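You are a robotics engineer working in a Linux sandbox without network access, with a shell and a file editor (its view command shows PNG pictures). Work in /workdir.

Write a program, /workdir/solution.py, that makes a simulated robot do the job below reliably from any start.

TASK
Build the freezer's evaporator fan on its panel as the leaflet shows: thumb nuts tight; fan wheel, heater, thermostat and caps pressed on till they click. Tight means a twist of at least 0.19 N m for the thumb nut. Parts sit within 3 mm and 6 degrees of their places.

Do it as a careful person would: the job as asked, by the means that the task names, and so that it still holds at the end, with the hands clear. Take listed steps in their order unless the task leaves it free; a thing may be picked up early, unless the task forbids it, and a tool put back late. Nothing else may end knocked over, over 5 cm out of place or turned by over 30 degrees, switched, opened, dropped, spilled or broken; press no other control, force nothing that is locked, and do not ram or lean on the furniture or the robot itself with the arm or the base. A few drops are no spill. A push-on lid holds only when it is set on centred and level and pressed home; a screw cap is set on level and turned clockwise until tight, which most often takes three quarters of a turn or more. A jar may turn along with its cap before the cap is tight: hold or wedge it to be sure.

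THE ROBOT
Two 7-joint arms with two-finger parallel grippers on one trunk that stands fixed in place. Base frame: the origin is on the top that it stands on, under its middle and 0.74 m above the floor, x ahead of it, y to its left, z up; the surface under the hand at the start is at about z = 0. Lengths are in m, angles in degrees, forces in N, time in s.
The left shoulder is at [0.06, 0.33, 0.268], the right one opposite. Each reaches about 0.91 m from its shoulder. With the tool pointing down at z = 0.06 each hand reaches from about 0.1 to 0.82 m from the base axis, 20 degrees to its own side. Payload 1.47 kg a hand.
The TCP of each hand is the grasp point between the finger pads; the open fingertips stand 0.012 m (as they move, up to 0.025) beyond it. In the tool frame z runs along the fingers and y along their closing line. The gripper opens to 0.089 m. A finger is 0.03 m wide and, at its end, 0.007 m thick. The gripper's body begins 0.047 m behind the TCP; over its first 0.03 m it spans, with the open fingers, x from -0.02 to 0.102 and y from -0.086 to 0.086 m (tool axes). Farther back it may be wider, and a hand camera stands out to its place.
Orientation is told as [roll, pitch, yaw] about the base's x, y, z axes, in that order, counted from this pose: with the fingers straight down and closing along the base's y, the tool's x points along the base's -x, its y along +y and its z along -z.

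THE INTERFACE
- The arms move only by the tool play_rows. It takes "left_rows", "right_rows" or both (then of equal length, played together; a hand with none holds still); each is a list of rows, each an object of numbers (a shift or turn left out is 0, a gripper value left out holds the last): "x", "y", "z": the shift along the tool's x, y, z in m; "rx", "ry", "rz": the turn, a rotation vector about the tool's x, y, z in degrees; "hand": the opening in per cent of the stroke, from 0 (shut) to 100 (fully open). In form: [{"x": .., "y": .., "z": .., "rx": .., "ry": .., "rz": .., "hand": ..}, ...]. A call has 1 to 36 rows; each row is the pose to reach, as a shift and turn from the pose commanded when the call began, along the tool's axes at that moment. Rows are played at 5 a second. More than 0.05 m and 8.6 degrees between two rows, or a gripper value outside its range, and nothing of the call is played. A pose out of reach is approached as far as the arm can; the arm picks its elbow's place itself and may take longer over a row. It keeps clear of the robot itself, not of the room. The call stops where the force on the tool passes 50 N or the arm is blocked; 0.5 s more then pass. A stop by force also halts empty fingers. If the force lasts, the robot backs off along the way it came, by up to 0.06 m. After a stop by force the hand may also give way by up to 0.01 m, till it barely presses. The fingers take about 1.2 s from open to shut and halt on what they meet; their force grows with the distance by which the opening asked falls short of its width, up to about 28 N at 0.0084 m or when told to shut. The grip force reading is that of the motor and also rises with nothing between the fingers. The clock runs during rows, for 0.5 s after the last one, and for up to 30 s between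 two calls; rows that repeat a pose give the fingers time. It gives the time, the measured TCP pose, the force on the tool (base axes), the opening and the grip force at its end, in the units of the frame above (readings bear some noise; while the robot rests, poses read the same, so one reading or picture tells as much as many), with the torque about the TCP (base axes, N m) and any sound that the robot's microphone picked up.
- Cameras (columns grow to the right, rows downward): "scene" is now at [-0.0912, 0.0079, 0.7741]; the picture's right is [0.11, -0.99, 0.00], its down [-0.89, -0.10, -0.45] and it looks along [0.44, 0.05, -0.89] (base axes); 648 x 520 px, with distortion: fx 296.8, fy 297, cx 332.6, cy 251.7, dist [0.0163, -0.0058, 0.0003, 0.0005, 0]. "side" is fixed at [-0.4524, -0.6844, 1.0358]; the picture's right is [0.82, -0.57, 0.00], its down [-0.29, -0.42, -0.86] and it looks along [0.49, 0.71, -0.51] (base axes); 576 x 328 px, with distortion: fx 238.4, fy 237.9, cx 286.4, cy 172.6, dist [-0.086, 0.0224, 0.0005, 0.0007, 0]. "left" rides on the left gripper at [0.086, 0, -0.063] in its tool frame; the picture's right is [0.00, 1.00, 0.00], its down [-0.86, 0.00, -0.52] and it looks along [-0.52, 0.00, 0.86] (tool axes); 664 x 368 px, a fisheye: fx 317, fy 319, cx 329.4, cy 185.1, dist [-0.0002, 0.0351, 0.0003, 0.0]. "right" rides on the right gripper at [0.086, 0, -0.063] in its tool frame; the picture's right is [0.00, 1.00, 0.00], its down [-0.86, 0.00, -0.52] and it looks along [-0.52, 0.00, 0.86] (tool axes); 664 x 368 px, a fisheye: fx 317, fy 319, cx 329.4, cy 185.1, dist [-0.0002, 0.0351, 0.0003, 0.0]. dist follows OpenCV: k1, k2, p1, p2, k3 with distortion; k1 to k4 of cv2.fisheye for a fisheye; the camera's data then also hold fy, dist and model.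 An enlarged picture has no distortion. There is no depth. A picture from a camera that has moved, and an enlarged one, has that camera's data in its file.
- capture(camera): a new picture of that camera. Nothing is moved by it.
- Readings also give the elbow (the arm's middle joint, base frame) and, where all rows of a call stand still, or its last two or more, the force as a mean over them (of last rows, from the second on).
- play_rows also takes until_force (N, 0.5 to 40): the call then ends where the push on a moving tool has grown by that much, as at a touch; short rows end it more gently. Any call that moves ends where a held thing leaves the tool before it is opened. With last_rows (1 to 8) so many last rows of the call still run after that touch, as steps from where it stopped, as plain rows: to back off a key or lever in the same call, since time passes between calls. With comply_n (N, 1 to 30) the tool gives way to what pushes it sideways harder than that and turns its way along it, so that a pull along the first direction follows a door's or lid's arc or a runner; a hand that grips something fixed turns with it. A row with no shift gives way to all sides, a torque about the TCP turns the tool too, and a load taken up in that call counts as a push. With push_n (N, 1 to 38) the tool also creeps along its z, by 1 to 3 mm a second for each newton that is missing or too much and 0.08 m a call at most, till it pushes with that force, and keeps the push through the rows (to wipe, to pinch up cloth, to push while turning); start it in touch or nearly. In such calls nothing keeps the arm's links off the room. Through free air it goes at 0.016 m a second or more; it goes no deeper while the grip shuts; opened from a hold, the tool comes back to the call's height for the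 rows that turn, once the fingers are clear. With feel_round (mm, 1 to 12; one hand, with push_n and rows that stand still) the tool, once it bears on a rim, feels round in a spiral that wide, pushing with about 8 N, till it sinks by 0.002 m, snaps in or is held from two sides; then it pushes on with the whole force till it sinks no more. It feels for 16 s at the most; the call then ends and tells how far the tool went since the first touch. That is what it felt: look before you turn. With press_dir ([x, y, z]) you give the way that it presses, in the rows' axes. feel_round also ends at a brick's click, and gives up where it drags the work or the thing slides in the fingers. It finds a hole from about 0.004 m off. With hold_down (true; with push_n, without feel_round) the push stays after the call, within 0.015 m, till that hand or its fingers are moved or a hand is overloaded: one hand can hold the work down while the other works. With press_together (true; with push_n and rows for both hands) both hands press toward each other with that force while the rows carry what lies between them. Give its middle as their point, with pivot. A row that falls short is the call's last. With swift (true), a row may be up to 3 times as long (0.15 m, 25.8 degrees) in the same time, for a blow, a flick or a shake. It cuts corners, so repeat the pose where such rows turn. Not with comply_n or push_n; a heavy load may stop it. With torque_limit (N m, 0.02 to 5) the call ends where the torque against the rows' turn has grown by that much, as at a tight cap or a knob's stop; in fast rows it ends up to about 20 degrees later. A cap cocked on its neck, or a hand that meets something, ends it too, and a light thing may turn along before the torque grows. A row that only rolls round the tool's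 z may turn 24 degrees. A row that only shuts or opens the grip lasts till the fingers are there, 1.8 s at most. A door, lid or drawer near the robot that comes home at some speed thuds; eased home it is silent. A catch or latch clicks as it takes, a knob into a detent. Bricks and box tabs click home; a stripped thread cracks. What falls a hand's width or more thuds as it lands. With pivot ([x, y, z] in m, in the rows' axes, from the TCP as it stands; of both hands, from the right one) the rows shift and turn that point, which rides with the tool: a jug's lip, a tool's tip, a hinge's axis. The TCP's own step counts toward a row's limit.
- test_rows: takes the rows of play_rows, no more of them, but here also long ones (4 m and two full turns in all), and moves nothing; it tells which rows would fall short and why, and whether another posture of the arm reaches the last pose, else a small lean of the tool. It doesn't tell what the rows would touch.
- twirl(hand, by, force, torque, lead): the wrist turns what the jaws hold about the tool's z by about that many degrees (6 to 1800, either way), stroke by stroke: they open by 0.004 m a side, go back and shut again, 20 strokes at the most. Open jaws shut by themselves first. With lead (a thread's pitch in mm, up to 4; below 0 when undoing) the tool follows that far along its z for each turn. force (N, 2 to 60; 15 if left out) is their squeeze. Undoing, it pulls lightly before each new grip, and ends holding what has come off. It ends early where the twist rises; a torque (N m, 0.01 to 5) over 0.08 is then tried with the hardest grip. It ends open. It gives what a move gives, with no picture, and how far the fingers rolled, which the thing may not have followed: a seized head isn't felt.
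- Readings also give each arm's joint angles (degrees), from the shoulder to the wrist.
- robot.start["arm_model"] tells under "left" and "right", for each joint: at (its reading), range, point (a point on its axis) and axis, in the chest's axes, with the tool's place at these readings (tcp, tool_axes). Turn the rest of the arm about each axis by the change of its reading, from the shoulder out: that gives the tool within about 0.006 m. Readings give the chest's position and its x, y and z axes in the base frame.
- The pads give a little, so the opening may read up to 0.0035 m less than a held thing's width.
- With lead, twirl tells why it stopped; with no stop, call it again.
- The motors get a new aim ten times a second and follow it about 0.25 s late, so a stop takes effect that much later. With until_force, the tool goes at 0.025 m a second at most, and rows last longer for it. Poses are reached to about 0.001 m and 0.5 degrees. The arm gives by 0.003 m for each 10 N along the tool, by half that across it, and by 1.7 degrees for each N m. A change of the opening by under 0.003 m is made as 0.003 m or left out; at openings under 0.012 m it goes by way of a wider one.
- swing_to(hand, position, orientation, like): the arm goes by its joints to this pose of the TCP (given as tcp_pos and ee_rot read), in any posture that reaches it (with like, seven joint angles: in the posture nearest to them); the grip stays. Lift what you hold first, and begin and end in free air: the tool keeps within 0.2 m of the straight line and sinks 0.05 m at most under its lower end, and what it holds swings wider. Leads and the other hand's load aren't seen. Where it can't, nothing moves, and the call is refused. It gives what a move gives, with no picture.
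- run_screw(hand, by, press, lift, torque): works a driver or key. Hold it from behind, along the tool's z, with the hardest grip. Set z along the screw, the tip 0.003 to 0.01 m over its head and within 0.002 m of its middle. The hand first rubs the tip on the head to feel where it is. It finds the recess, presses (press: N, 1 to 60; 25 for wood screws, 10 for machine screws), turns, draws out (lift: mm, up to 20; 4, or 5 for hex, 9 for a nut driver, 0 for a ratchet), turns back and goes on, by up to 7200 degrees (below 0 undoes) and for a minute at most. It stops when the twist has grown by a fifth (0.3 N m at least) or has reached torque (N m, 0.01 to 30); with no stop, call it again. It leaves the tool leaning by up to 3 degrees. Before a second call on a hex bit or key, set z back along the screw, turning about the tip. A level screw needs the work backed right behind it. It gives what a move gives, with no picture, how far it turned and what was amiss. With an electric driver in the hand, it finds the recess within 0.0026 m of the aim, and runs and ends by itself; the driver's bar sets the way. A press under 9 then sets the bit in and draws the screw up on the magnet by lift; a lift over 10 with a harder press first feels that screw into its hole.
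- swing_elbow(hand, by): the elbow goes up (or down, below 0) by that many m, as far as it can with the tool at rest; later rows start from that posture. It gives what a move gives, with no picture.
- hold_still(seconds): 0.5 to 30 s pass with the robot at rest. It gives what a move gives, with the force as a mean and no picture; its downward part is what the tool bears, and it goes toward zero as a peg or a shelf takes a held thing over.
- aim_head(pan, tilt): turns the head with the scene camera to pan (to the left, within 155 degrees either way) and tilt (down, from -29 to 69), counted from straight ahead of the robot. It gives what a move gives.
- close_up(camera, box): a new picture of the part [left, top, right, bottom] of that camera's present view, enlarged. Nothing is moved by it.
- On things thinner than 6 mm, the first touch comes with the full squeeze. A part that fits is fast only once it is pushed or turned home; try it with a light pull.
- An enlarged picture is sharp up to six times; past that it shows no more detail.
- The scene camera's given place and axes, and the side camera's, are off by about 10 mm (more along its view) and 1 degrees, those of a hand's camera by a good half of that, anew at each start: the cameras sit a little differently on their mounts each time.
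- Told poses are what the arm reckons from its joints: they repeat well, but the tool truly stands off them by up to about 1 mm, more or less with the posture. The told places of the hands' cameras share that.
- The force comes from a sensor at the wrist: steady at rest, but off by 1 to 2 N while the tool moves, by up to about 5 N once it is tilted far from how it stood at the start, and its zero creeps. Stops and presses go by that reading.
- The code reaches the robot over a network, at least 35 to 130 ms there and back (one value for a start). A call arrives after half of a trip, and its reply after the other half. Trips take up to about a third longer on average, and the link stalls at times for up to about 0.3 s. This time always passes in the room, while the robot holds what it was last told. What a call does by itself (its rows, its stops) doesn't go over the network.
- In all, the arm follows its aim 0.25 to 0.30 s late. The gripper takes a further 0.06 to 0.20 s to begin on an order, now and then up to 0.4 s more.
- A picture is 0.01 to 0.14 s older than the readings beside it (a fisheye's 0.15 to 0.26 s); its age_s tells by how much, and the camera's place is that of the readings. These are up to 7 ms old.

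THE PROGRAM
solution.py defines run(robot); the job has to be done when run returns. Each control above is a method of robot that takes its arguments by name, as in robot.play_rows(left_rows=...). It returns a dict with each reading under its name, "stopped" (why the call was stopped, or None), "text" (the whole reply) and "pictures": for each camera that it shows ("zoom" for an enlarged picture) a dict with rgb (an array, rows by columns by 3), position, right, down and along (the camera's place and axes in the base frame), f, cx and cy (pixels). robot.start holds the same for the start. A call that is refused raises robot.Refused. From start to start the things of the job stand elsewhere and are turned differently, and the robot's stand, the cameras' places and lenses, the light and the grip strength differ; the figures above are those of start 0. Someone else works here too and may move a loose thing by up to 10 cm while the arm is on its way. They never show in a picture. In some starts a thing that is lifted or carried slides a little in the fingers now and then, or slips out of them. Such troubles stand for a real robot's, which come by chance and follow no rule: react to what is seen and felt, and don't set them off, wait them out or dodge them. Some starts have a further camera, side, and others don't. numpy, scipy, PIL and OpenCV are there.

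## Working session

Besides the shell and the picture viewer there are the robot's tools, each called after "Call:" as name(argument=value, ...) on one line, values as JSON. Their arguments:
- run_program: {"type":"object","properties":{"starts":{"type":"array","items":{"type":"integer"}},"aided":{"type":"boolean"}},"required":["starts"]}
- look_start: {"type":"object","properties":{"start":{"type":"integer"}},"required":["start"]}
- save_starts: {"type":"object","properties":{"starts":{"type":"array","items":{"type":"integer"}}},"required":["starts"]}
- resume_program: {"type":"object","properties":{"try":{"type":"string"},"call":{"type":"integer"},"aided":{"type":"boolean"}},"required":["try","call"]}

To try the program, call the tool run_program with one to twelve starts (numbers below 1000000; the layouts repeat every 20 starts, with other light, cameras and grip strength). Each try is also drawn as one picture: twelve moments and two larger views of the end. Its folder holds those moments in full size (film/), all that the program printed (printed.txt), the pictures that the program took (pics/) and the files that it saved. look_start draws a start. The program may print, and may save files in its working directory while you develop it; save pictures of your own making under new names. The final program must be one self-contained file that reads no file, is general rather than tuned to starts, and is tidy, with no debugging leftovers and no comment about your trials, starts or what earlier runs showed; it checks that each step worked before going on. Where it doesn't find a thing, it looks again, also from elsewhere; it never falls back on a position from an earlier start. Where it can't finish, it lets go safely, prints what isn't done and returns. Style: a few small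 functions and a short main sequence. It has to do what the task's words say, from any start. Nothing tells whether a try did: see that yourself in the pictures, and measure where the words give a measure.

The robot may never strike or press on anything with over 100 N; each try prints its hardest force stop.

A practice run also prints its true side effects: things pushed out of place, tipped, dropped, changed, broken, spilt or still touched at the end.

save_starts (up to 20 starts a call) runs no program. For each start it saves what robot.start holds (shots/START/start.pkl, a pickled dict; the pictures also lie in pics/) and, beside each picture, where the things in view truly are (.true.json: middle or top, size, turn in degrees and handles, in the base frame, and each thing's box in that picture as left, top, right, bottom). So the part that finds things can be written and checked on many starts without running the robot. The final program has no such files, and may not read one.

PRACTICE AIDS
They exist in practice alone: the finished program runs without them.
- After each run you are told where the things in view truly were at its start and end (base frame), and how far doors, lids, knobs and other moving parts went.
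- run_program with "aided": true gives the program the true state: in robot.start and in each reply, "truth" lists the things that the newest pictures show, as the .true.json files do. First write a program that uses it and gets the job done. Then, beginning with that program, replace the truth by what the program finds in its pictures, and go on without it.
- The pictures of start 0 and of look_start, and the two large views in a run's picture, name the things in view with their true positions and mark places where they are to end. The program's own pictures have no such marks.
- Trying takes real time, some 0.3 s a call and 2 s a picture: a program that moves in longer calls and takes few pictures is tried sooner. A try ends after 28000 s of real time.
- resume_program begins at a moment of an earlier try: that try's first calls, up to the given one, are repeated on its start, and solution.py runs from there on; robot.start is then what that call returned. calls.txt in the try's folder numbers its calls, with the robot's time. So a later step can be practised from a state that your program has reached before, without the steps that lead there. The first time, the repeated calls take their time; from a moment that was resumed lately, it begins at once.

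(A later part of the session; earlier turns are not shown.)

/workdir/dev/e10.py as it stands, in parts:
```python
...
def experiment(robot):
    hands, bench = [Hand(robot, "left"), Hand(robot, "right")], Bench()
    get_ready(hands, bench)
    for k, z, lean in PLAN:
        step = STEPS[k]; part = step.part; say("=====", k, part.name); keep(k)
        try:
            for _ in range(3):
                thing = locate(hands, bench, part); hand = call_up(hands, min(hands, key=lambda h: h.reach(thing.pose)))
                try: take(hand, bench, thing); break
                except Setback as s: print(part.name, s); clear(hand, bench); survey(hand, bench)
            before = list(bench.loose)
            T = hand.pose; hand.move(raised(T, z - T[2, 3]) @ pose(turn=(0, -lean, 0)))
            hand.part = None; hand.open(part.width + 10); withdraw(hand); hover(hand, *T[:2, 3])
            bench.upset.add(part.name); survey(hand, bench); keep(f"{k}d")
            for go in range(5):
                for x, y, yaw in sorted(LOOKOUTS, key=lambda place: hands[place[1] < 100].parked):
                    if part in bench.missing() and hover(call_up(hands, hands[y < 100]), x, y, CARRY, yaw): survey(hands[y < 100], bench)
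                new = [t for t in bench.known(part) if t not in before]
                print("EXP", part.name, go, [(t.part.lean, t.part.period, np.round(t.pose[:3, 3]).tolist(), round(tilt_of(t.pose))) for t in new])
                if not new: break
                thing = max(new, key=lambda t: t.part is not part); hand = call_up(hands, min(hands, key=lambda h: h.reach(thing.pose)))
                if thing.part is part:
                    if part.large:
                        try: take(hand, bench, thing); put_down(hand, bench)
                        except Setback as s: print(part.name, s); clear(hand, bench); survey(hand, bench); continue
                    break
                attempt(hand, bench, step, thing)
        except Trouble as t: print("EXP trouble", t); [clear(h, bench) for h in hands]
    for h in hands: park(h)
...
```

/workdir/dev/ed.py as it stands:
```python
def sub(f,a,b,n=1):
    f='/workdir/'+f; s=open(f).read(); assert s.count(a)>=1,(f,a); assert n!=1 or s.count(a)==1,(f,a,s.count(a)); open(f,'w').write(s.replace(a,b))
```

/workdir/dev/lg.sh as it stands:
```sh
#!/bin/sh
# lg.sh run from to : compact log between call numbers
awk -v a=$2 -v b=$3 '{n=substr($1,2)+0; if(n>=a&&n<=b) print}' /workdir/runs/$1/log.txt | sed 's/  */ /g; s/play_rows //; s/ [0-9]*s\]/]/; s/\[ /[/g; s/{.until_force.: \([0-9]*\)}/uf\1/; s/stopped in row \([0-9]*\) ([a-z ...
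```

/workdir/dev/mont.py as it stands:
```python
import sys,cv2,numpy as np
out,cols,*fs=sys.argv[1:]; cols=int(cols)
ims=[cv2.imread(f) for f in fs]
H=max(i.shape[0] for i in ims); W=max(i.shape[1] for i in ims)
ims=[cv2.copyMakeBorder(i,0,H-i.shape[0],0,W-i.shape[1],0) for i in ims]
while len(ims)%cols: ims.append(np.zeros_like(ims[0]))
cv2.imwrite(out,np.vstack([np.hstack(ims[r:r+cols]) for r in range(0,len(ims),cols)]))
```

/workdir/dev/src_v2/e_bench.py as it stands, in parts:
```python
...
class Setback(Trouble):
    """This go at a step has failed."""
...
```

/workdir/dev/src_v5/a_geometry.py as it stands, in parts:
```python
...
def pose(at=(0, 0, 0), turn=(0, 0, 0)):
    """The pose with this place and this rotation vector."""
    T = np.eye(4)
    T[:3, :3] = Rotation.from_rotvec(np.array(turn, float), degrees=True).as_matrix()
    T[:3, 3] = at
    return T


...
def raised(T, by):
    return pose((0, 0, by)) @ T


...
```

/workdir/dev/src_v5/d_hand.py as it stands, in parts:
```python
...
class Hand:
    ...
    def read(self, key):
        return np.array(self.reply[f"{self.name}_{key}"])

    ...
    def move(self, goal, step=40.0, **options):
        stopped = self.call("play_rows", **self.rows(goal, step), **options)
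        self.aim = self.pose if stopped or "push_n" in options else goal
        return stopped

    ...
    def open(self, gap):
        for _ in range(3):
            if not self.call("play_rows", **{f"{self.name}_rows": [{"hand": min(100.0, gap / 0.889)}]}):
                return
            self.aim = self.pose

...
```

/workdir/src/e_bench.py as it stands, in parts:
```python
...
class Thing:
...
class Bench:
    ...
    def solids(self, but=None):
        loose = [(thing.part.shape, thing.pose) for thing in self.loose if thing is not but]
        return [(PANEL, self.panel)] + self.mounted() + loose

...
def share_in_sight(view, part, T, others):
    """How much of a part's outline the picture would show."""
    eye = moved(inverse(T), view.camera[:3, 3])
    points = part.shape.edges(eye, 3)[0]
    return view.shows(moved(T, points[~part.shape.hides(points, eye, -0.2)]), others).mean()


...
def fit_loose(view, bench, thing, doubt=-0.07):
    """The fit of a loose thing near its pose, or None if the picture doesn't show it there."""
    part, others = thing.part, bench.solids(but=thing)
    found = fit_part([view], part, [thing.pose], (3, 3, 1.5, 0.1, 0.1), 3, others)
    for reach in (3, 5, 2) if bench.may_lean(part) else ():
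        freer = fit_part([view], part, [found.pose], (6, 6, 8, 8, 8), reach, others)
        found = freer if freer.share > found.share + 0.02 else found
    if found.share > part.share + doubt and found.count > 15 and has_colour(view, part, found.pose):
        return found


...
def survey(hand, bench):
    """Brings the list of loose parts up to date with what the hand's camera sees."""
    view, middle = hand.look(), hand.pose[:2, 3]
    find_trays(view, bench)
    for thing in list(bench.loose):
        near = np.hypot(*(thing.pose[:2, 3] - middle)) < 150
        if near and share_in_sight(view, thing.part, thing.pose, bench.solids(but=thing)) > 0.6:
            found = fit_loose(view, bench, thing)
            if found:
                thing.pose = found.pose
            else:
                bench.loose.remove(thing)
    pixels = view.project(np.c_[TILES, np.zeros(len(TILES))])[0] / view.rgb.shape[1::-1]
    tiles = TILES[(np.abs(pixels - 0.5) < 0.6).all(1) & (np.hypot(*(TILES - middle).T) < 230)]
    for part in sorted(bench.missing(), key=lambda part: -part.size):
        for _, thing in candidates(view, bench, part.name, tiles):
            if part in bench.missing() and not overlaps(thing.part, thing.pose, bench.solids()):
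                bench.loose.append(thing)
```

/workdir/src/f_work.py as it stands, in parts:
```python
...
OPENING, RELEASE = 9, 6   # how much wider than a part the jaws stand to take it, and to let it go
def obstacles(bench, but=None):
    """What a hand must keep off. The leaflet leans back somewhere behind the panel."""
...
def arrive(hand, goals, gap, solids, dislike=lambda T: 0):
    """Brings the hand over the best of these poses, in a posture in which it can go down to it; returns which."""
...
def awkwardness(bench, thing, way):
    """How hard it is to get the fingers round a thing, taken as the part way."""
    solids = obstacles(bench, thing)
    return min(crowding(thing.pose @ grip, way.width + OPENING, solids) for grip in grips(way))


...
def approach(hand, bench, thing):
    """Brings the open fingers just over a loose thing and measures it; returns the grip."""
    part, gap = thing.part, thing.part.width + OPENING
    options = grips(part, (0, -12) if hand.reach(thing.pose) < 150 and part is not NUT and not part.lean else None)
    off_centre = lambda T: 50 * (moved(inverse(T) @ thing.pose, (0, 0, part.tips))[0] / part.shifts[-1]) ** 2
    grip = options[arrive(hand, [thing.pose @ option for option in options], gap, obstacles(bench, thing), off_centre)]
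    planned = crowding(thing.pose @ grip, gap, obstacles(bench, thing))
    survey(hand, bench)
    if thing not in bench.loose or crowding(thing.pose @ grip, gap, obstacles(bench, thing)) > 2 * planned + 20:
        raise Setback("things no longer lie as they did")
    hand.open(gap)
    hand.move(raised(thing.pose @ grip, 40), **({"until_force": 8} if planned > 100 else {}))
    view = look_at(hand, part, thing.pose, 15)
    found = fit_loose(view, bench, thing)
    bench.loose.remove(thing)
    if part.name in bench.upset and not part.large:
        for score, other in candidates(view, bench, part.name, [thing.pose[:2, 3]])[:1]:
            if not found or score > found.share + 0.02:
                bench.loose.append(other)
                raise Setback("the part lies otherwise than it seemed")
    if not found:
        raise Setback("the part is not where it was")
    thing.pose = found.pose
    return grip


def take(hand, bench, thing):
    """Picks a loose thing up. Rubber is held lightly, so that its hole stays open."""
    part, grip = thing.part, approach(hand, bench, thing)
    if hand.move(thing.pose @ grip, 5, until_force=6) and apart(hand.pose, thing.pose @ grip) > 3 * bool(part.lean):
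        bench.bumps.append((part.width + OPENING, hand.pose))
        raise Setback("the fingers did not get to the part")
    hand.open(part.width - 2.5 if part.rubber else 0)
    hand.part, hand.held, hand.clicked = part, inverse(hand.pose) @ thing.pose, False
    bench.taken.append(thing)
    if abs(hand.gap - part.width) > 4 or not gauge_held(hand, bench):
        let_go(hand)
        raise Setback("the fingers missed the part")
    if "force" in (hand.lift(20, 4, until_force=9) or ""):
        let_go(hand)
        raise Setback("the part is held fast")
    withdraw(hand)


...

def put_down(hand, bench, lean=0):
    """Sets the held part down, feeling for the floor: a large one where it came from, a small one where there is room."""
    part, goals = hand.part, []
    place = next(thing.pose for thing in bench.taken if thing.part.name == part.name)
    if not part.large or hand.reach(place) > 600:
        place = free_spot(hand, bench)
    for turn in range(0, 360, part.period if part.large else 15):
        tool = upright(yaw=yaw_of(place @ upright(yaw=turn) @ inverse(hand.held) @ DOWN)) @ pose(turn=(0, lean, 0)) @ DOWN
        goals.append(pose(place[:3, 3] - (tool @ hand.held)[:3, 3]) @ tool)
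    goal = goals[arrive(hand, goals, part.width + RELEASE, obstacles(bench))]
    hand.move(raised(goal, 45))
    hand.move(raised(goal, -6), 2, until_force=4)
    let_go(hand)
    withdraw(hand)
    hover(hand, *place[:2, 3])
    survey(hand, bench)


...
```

View /workdir/viz/a.png

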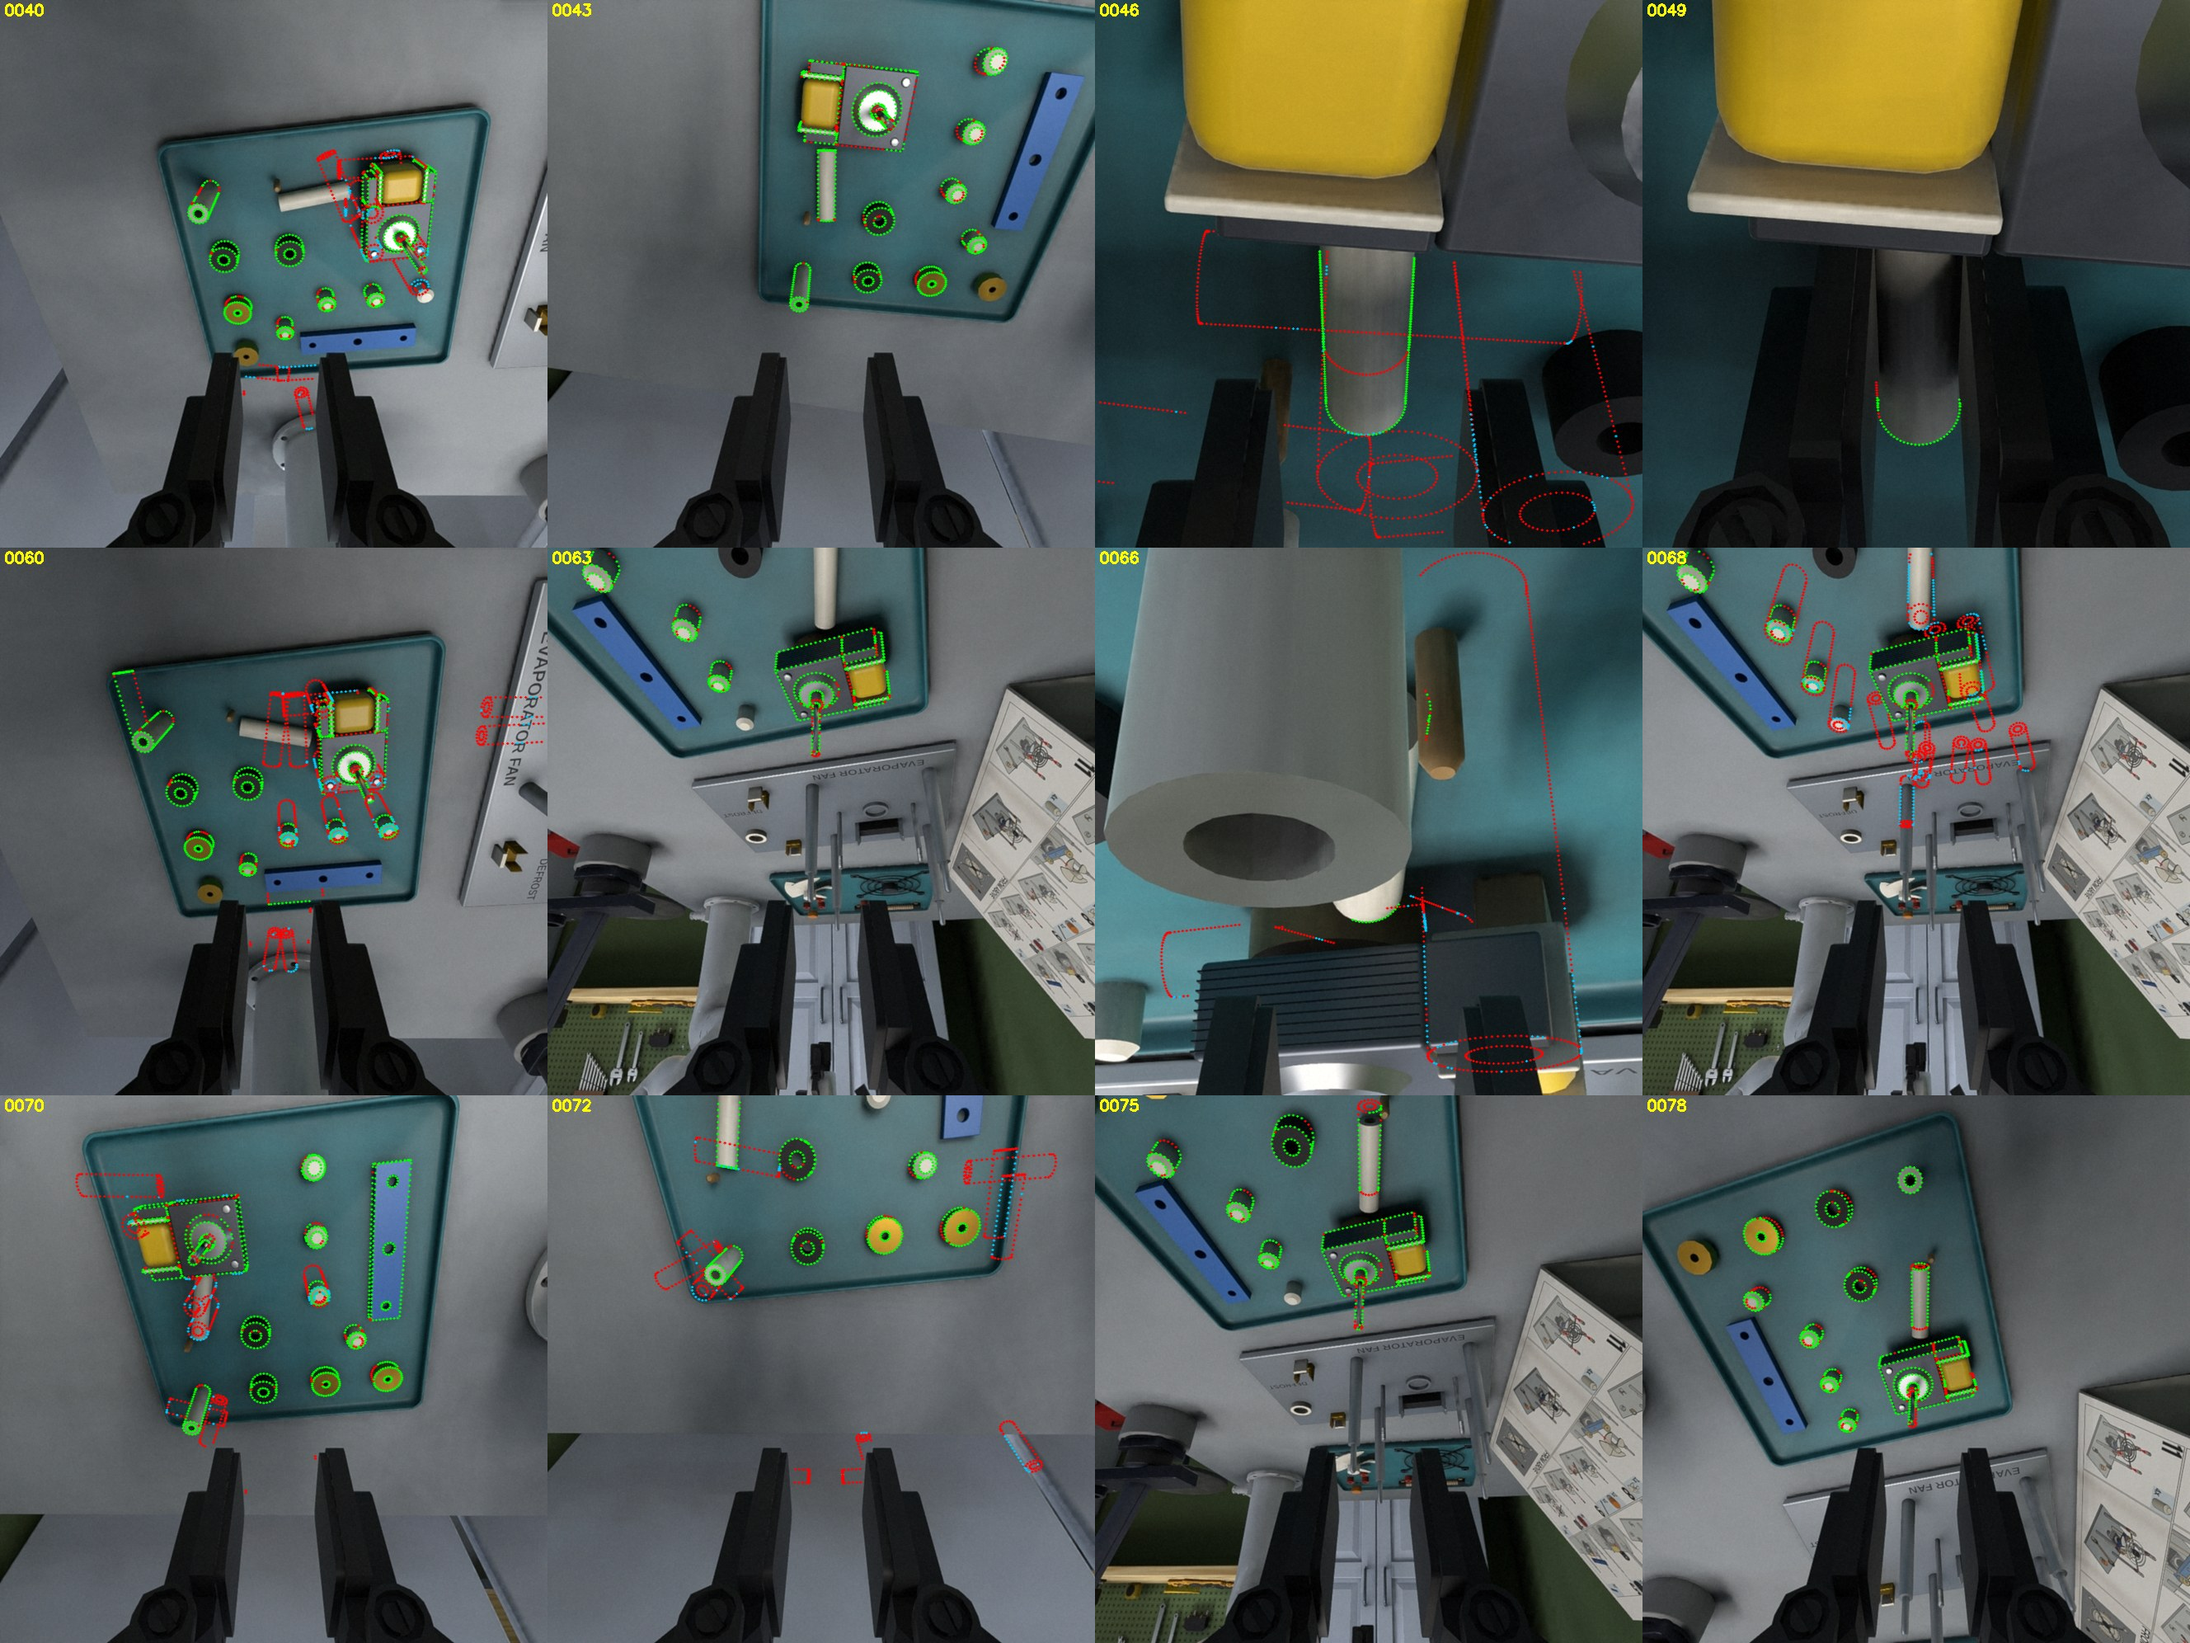

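```bash
cd /workdir; sh dev/lg.sh 032_start5 159 242 150 | grep -v "fit .* 0\.[0-6]\|swing_to.*\[[-0-9]* -60 \|SEEN spacer" | head -120
```

```text
[159] SEEN thumb nut lean -20 period 360 0.76@[283. 416. 4.] 0.65@[284. 412. 3.]
[159] PRINT EXP thumb nut 0 [(0, 30, [230.0, 417.0, 4.0], 0), (-20, 360, [283.0, 416.0, 4.0], 0)]
[160] swing_to [283.6 411.2 245.2] [0.1, -19.9, 108.2] F [0.4, 0.3, 0.0] gap 35.1 [-34 -52 25 154 0 76 -89]
[161] CROWD 3
[163] [283.7 411. 245.1] [0.1, -19.9, 108.1] F [0.6, 0.2, -0.1] gap 35.1 
[164] [284.7 412.6 73.9] [0.2, -19.9, 108.1] F [0.3, -0.1, -0.2] gap 35.1 
[165] SEEN thumb nut lean -20 period 360 0.82@[284. 413. 3.] 0.78@[283. 418. 3.]
[165] PRINT thumb nut: the part lies otherwise than it seemed
[166] [284.5 413. 245.1] [0.1, -19.8, 108.2] F [0.5, 0.0, 0.1] gap 35.1 
[166] PRINT EXP thumb nut 1 [(0, 30, [230.0, 418.0, 3.0], 0), (-20, 360, [284.0, 413.0, 3.0], 0)]
[167] swing_to [283.9 413.4 245.1] [0.0, 0.3, -160.4] F [0.3, 0.2, -0.1] gap 35.1 [-20 -50 0 153 0 76 0]
[168] CROWD 2
[170] [283.8 413.4 245.1] [0.0, 0.3, -160.5] F [0.5, 0.4, -0.3] gap 23.1 
[171] [283.9 412.8 70.7] [0.1, -0.1, -160.4] F [0.5, 0.1, 0.0] gap 23.1 
[172] SEEN thumb nut lean -20 period 360 0.81@[284. 413. 3.]
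[173] uf6 [284.2 413.2 29.9] [0.1, -0.1, -160.4] F [0.5, 0.3, 0.1] gap 23.1 
[174] [284.1 413.2 29.9] [0.1, -0.1, -160.4] F [0.5, 0.0, 0.1] gap 14.1 
[175] fit thumb nut~ 0.94/271 [282.92 411.92 1.86 -0.5 -1.3 -68.8 ] d [-1.58 -1.19 -1.52 -1.08 -0.69 1.6 ]
[176] uf9 [284.5 413. 50.7] [0.1, -0.1, -160.4] F [0.4, 0.2, -0.5] gap 14.1 
[177] [284.1 413.2 244.9] [0.1, -0.1, -160.4] F [0.4, 0.3, -0.5] gap 14.1 
[178] swing_to [283.9 421.8 245.2] [0.0, -0.1, -85.7] F [0.2, 0.2, -0.4] gap 14.1 [-22 -48 0 153 0 76 72]
[179] CROWD 0
[180] [284.3 421.5 77. ] [0.0, -0.2, -85.8] F [0.6, 0.3, -0.2] gap 14.1 
[181] uf4 [284.6 421.8 29.9] [0.0, -0.2, -85.8] F [0.2, 0.2, 0.4] gap 14.1 r26 TOUCH
[182] [284.6 421.8 29.8] [0.0, -0.2, -85.8] F [0.3, 0.1, 0.0] gap 19.5 
[183] [284.6 421.5 54.9] [0.0, -0.2, -85.8] F [0.2, 0.2, -0.1] gap 19.5 
[184] [283.9 421.2 244.8] [0.1, -0.1, -85.8] F [0.3, 0.4, -0.1] gap 19.5 
[185] swing_to [285.3 420.3 244.8] [0.0, -0.1, -180.0] F [0.3, 0.4, 0.2] gap 19.5 [-21 -48 -1 153 0 76 -21]
[187] swing_to [329.9 329.9 245.4] [0.1, 0.2, 90.2] F [0.3, 0.4, 0.3] gap 19.5 [1 -42 -1 149 -1 73 -89]
[189] swing_to [330. 460. 244.8] [0.1, 0.4, 90.3] F [0.1, 0.5, 0.2] gap 19.5 [-23 -35 -2 145 -1 70 -115]
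[191] swing_to [330. 199.6 244.5] [0.1, -0.1, 89.8] F [0.5, 0.4, 0.3] gap 19.5 [26 -35 0 145 0 70 -64]
[193] swing_to [420. 330.1 244.9] [-0.2, -0.2, -180.0] F [0.1, 0.2, 0.0] gap 19.5 [0 -22 0 136 0 66 0]
[194] SEEN thumb nut lean -20 period 360 0.73@[281. 420. 4.]
[194] PRINT EXP thumb nut 2 [(0, 30, [230.0, 416.0, 3.0], 0), (-20, 360, [281.0, 420.0, 4.0], 0)]
[195] swing_to [280.7 420.4 245.1] [0.2, -0.3, -83.8] F [0.3, 0.2, 0.0] gap 19.5 [-22 -50 0 153 0 76 74]
[196] CROWD 0
[198] [280.8 420.1 244.7] [0.1, -0.2, -83.9] F [0.4, 0.0, 0.0] gap 22.5 
[199] [280.3 419.6 70.4] [0.0, 0.1, -85.8] F [0.3, 0.3, 0.0] gap 22.5 
[200] SEEN thumb nut lean -20 period 360 0.87@[284. 422. 4.]
[200] PRINT thumb nut: the part lies otherwise than it seemed
[201] [280.7 419.4 245.5] [0.1, 0.2, -85.8] F [0.2, 0.3, 0.1] gap 22.5 
[202] SEEN thumb nut lean 0 period 30 0.78@[230. 418. 4.] 0.79@[230. 418. 4.]
[202] PRINT EXP thumb nut 3 [(-20, 360, [285.0, 422.0, 4.0], 0), (0, 30, [230.0, 418.0, 4.0], 0)]
[203] swing_to [284.3 421.5 245. ] [-0.5, 0.2, -86.3] F [0.4, 0.3, 0.0] gap 22.5 [-22 -48 0 152 -1 76 72]
[204] CROWD 0
[206] [284.3 421.6 245.2] [-0.4, 0.2, -86.3] F [0.4, 0.2, -0.1] gap 22.5 
[207] [284.4 421.9 71.7] [-0.3, 0.0, -86.3] F [0.4, 0.2, 0.1] gap 22.5 
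[208] SEEN thumb nut lean -20 period 360 0.80@[285. 422. 4.]
[209] uf6 [284.9 421.8 31. ] [-0.4, 0.0, -85.3] F [0.5, 0.0, 0.1] gap 22.5 
[210] [284.9 421.7 31. ] [-0.4, 0.0, -85.3] F [0.4, 0.2, 0.2] gap 14.1 
[212] uf9 [285. 421.6 50.9] [-0.4, 0.0, -85.3] F [0.6, 0.2, -0.4] gap 14.1 
[213] [284.7 421.7 245.4] [-0.4, 0.0, -85.3] F [0.5, 0.3, -0.3] gap 14.1 
[214] swing_to [283.8 418.2 244.8] [0.0, 0.0, -100.5] F [0.5, 0.5, -0.3] gap 14.1 [-21 -49 0 153 0 76 58]
[215] CROWD 0
[216] [283.9 417.9 77.5] [0.0, 0.0, -100.4] F [0.5, 0.1, -0.1] gap 14.1 
[217] uf4 [284.6 418.1 30.9] [0.0, 0.0, -100.4] F [0.7, 0.3, 0.2] gap 14.1 r26 TOUCH
[218] [284.6 418.1 30.9] [0.0, 0.0, -100.4] F [0.5, 0.1, 0.2] gap 19.5 
[219] [283.6 418.2 56.1] [0.0, 0.0, -100.4] F [0.4, 0.3, 0.1] gap 19.5 
[220] [284.1 417.5 244.9] [0.0, 0.1, -100.4] F [0.5, 0.3, 0.0] gap 19.5 
[221] swing_to [284.9 420.4 245.4] [0.0, 0.0, -180.0] F [0.3, 0.1, 0.1] gap 19.5 [-20 -48 -1 153 -1 76 -21]
[223] swing_to [329.6 330.2 244.9] [0.2, 0.0, 89.8] F [0.2, 0.3, 0.2] gap 19.5 [1 -42 -1 149 -1 73 -89]
[225] swing_to [330.1 460.2 245.2] [0.2, 0.2, 89.9] F [0.3, -0.2, 0.1] gap 19.5 [-23 -35 -2 145 -1 70 -115]
[227] swing_to [329.8 199.9 245.3] [0.1, -0.1, 89.9] F [0.1, -0.1, 0.0] gap 19.5 [26 -35 0 145 0 70 -64]
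[229] swing_to [420.4 330.4 245.4] [-0.1, -0.2, -179.8] F [0.7, -0.2, 0.3] gap 19.5 [0 -22 0 136 0 66 0]
[230] SEEN thumb nut lean -20 period 360 0.71@[281. 418. 4.]
[230] PRINT EXP thumb nut 4 [(0, 30, [230.0, 417.0, 4.0], 0), (-20, 360, [281.0, 418.0, 4.0], 0)]
[231] swing_to [280.4 417.6 245.2] [-0.1, -0.3, -100.3] F [0.8, 0.1, -0.1] gap 19.5 [-22 -50 0 153 0 76 58]
[232] CROWD 1
[234] [280.4 417.6 245.2] [-0.2, -0.3, -100.5] F [0.6, 0.1, 0.1] gap 22.5 
[235] [279.2 418.2 70.5] [0.0, -0.1, -101.1] F [0.7, 0.2, 0.2] gap 22.5 
[236] SEEN thumb nut lean -20 period 360 0.59@[285. 422. 3.]
[237] uf6 [280.2 418.8 30.4] [-0.4, -0.2, -101.1] F [0.5, 0.1, 0.0] gap 22.5 
[238] [280.1 418.8 30.4] [-0.4, -0.2, -101.1] F [0.4, 0.1, 0.2] gap 14.1 
[240] [280.1 418.8 30.4] [-0.4, -0.2, -101.1] F [0.7, 0.0, 0.0] gap 19.5 
[241] [280.2 418.5 55.8] [-0.4, -0.2, -101.1] F [0.5, 0.1, 0.1] gap 19.5 
[241] PRINT thumb nut: the fingers missed the part
[242] [280.4 418.7 245.5] [-0.4, -0.1, -101.0] F [0.7, 0.1, -0.2] gap 19.5 
```

```bash
cd /workdir; cat > /tmp/e8.py <<'EOF'
exec(open('dev/ed.py').read())
sub('src/e_bench.py','''        found = freer if freer.share > found.share + 0.02 else found
''','''        found = freer if freer.share > found.share + 0.02 and freer.pose[2, 3] > -2 else found
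''')
sub('src/f_work.py','''    hand.move(raised(thing.pose @ grip, 40), **''','''    hand.move(thing.pose @ raised(grip, 40), **''')
sub('src/f_work.py','''    if not found:
        raise Setback("the part is not where it was")
    thing.pose = found.pose
    return grip
''','''    if found:
        thing.pose = found.pose
    elif share_in_sight(view, part, thing.pose, bench.solids()) > 0.4:
        raise Setback("the part is not where it was")
    return grip
''')
sub('src/f_work.py','''def put_down(hand, bench, lean=0):''','''def put_down(hand, bench, lean=0, dislike=lambda T: 0):''')
sub('src/f_work.py','''    goal = goals[arrive(hand, goals, part.width + RELEASE, obstacles(bench))]''','''    goal = goals[arrive(hand, goals, part.width + RELEASE, obstacles(bench), dislike)]''')
sub('src/f_work.py','''    take(hand, bench, thing)
    put_down(hand, bench, 60 if thing.part.lean else 0)
''','''    take(hand, bench, thing)
    bench.failed = []
    if thing.part.lean:
        put_down(hand, bench, 60)
    else:
        put_down(hand, bench, 0, lambda T: awkwardness(bench, Thing(lying, T @ hand.held), lying))
''')
EOF
python3 /tmp/e8.py; sed -i 's/for go in range(5)/for go in range(8)/; s/^PLAN = .*/PLAN = [(0, 160, 45), (3, 190, 0), (2, 130, 55), (6, 130, 55), (16, 130, 45), (9, 130, 55), (11, 130, 55)]/' dev/e10.py; sh dev/mk.sh dev/e9.py dev/e10.py
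```

```text
(no output)
```

Call:
run_program(starts=[5,8])

```text
start 5: the program ran to its end; ended at 681 s after 312 calls; force stops 0; side effects: none; picture: runs/033_start5/film.png
truly, at the start (base frame, m): fan panel middle [0.356, 0.07, 0.073], turned -176.0 degrees; motor bush middle [0.343, 0.432, 0.011], turned -84.0 degrees; motor bush middle [0.349, 0.374, 0.011], turned -84.0 degrees; fan motor middle [0.391, 0.293, 0.053], turned -84.0 degrees; long spacer middle [0.403, 0.44, 0.032], turned -84.0 degrees; long spacer middle [0.408, 0.385, 0.032], turned -84.0 degrees; motor strap middle [0.245, 0.304, 0.009], turned -84.0 degrees; fan guard middle [0.426, -0.24, 0.012], turned -90.0 degrees; red grommet middle [0.277, -0.288, 0.01], turned 59.0 degrees; red grommet middle [0.237, -0.339, 0.01], turned 177.0 degrees; red grommet middle [0.368, -0.345, 0.01], turned 121.0 degrees; red grommet middle [0.271, -0.341, 0.01], turned -90.0 degrees; thumb nut middle [0.286, 0.423, 0.011], turned -84.0 degrees; thumb nut middle [0.23, 0.418, 0.011], turned -84.0 degrees; evaporator fan wheel middle [0.27, -0.214, 0.019], turned -90.0 degrees; push cap middle [0.297, 0.339, 0.014], turned -84.0 degrees
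truly, at the end (base frame, m): fan panel middle [0.356, 0.07, 0.073], turned -176.0 degrees; motor bush middle [0.343, 0.429, 0.011], turned -85.0 degrees; motor bush middle [0.318, 0.371, 0.011], turned -78.0 degrees; fan motor middle [0.391, 0.289, 0.053], turned -85.0 degrees; long spacer middle [0.402, 0.437, 0.032], turned -90.0 degrees; long spacer middle [0.384, 0.411, 0.032], turned -18.0 degrees; motor strap middle [0.245, 0.302, 0.009], turned -85.0 degrees; fan guard middle [0.426, -0.24, 0.012], turned -90.0 degrees; red grommet middle [0.277, -0.288, 0.01], turned 59.0 degrees; red grommet middle [0.237, -0.338, 0.01], turned 176.0 degrees; red grommet middle [0.394, -0.329, 0.01], turned 9.0 degrees; red grommet middle [0.271, -0.341, 0.01], turned -90.0 degrees; thumb nut middle [0.281, 0.421, 0.016], turned -174.0 degrees; thumb nut middle [0.23, 0.416, 0.011], turned -85.0 degrees; evaporator fan wheel middle [0.27, -0.214, 0.019], turned -90.0 degrees; push cap middle [0.297, 0.337, 0.014], turned -85.0 degrees
[40] EXP spacer 0 [(-30, 180, [399.0, 364.0, 4.0], 0)]
[47] spacer: the fingers did not get to the part
[51] EXP spacer 1 [(-30, 180, [398.0, 365.0, 4.0], 0)]
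[71] EXP spacer 2 [(-30, 180, [391.0, 349.0, 4.0], 0)]
[93] EXP spacer 3 [(0, 0, [384.0, 411.0, 4.0], 0)]
[109] EXP motor 0 [(0, 360, [385.0, 289.0, 20.0], 20)]
[145] EXP bush 0 [(0, 0, [319.0, 371.0, 4.0], 0)]
[163] EXP thumb nut 0 [(-20, 360, [282.0, 416.0, 4.0], 0)]
[163] thumb nut: the arm can't get there
[163] EXP thumb nut 1 [(-20, 360, [282.0, 416.0, 4.0], 0)]
[163] thumb nut: the arm can't get there
[163] EXP thumb nut 2 [(-20, 360, [282.0, 416.0, 4.0], 0)]
[169] thumb nut: the part lies otherwise than it seemed
[170] EXP thumb nut 3 [(-20, 360, [282.0, 413.0, 3.0], 0)]
[173] thumb nut: things no longer lie as they did
[176] EXP thumb nut 4 [(-20, 360, [282.0, 417.0, 4.0], 0)]
[187] thumb nut: the fingers missed the part
[191] EXP thumb nut 5 [(-20, 360, [282.0, 421.0, 4.0], 0)]
[202] thumb nut: the fingers missed the part
[229] EXP thumb nut 6 []
[246] EXP cap 0 [(0, 0, [278.0, 313.0, 4.0], 0)]
[275] EXP thermostat 0 [(0, 0, [239.0, -356.0, 4.0], 0)]
[291] EXP grommet 0 [(-20, 180, [385.0, -334.0, 4.0], 0)]
[311] EXP grommet 1 [(0, 0, [394.0, -330.0, 4.0], 0)]

start 8: the program ran to its end; ended at 468 s after 230 calls; force stops 0; side effects: none; picture: runs/033_start8/film.png
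truly, at the start (base frame, m): fan panel middle [0.368, 0.026, 0.073], turned -95.0 degrees; motor bush middle [0.388, 0.453, 0.011], turned -99.0 degrees; motor bush middle [0.379, 0.395, 0.011], turned -99.0 degrees; fan motor middle [0.4, 0.306, 0.053], turned -99.0 degrees; long spacer middle [0.447, 0.446, 0.032], turned -99.0 degrees; long spacer middle [0.439, 0.391, 0.032], turned -99.0 degrees; motor strap middle [0.261, 0.352, 0.009], turned -99.0 degrees; fan guard middle [0.426, -0.24, 0.012], turned -90.0 degrees; red grommet middle [0.286, -0.291, 0.01], turned -95.0 degrees; red grommet middle [0.283, -0.393, 0.01], turned -123.0 degrees; red grommet middle [0.248, -0.305, 0.01], turned -117.0 degrees; red grommet middle [0.271, -0.341, 0.01], turned -90.0 degrees; thumb nut middle [0.33, 0.458, 0.011], turned -99.0 degrees; thumb nut middle [0.274, 0.467, 0.011], turned -99.0 degrees; evaporator fan wheel middle [0.27, -0.214, 0.019], turned -90.0 degrees; push cap middle [0.32, 0.374, 0.014], turned -99.0 degrees
truly, at the end (base frame, m): fan panel middle [0.368, 0.026, 0.073], turned -95.0 degrees; motor bush middle [0.388, 0.453, 0.011], turned -99.0 degrees; motor bush middle [0.351, 0.409, 0.011], turned -100.0 degrees; fan motor middle [0.4, 0.308, 0.053], turned -98.0 degrees; long spacer middle [0.448, 0.446, 0.032], turned -99.0 degrees; long spacer middle [0.41, 0.36, 0.032], turned -31.0 degrees; motor strap middle [0.261, 0.353, 0.009], turned -99.0 degrees; fan guard middle [0.426, -0.24, 0.012], turned -90.0 degrees; red grommet middle [0.286, -0.291, 0.01], turned -95.0 degrees; red grommet middle [0.283, -0.393, 0.01], turned -123.0 degrees; red grommet middle [0.248, -0.305, 0.01], turned -117.0 degrees; red grommet middle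 [0.288, -0.35, 0.01], turned -97.0 degrees; thumb nut middle [0.334, 0.463, 0.011], turned 54.0 degrees; thumb nut middle [0.275, 0.467, 0.011], turned -99.0 degrees; evaporator fan wheel middle [0.27, -0.214, 0.019], turned -90.0 degrees; push cap middle [0.32, 0.374, 0.014], turned -99.0 degrees
[40] EXP spacer 0 [(-30, 180, [447.0, 378.0, -2.0], 7)]
[60] EXP spacer 1 [(-30, 180, [407.0, 361.0, -0.0], 6)]
[82] EXP spacer 2 [(0, 0, [410.0, 359.0, 4.0], 0)]
[98] EXP motor 0 [(0, 360, [386.0, 308.0, 2.0], 5)]
[134] EXP bush 0 [(0, 0, [351.0, 409.0, 4.0], 0)]
[150] EXP thumb nut 0 [(0, 30, [335.0, 462.0, 4.0], 0)]
[166] EXP cap 0 [(0, 0, [300.0, 323.0, 4.0], 0)]
[183] EXP thermostat 0 [(-20, 360, [302.0, -353.0, 4.0], 0)]
[203] EXP thermostat 1 [(0, 0, [403.0, -317.0, 3.0], 0)]
[229] EXP grommet 0 [(0, 0, [289.0, -349.0, 4.0], 0)]
```

```bash
cd /workdir; sh dev/lg.sh 033_start5 176 202 150 | grep -v "fit .* 0\.[0-3]\|swing_to.*\[[-0-9]* -60 \|SEEN spacer" | head -70; python3 dev/mont.py viz/a.png 3 $(ls runs/033_start5/v01[789]*.jpg runs/033_start5/v020[0-3].jpg| head -9)
```

```text
[176] SEEN thumb nut lean -20 period 360 0.60@[282. 417. 4.]
[176] PRINT EXP thumb nut 4 [(-20, 360, [282.0, 417.0, 4.0], 0)]
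[177] swing_to [281.7 416.8 245. ] [0.2, -0.2, -175.3] F [0.3, 0.1, 0.2] gap 23.1 [-22 -49 0 153 0 76 -17]
[178] CROWD 3
[180] [281.9 416.6 244.9] [0.1, -0.2, -175.4] F [0.5, 0.0, 0.1] gap 23.1 
[181] [280.9 417.4 70.3] [0.1, -0.2, -174.5] F [0.3, 0.1, 0.4] gap 23.1 
[182] SEEN thumb nut lean -20 period 360 0.63@[283. 414. 3.]
[183] uf6 [282.6 417.8 30. ] [-0.4, -0.1, -174.0] F [0.3, 0.2, 0.4] gap 23.1 
[184] [282.6 417.8 30. ] [-0.4, -0.1, -174.0] F [0.2, 0.3, 0.5] gap 14.1 
[186] [282.6 417.7 29.9] [-0.4, -0.1, -174.0] F [0.3, 0.1, 0.3] gap 19.5 
[187] [282.3 417.6 54.6] [-0.4, -0.1, -174.0] F [0.3, 0.2, 0.3] gap 19.5 
[187] PRINT thumb nut: the fingers missed the part
[188] [282.6 417. 245.1] [-0.4, -0.1, -174.0] F [0.4, 0.3, 0.0] gap 19.5 
[190] swing_to [329.9 329.9 244.9] [0.2, -0.2, 90.0] F [0.4, 0.5, 0.2] gap 19.5 [2 -42 -1 149 -1 73 -89]
[191] SEEN thumb nut lean -20 period 360 0.52@[282. 421. 4.]
[191] PRINT EXP thumb nut 5 [(-20, 360, [282.0, 421.0, 4.0], 0)]
[192] swing_to [282.1 421.3 244.6] [0.1, 0.0, -175.2] F [0.5, 0.2, 0.2] gap 19.5 [-22 -49 0 153 0 76 -18]
[193] CROWD 4
[195] [282.3 421.1 244.8] [0.1, 0.0, -175.3] F [0.4, 0.0, 0.0] gap 22.5 
[196] [280.4 421.5 70.8] [0.2, 0.0, -174.1] F [0.5, 0.2, 0.1] gap 22.5 
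[197] SEEN thumb nut lean -20 period 360 0.70@[283. 418. 4.]
[198] uf6 [281.9 420.6 30. ] [-0.3, 0.0, -174.1] F [0.3, 0.2, 0.2] gap 22.5 
[199] [282.9 420.7 30. ] [-0.3, 0.1, -174.1] F [0.6, 0.2, 0.1] gap 14.1 
[201] [282.9 420.7 30. ] [-0.3, 0.1, -174.1] F [0.6, 0.3, 0.0] gap 19.5 
[202] [282.6 420.7 54.8] [-0.3, 0.1, -174.1] F [0.4, 0.3, 0.0] gap 19.5 
[202] PRINT thumb nut: the fingers missed the part
```

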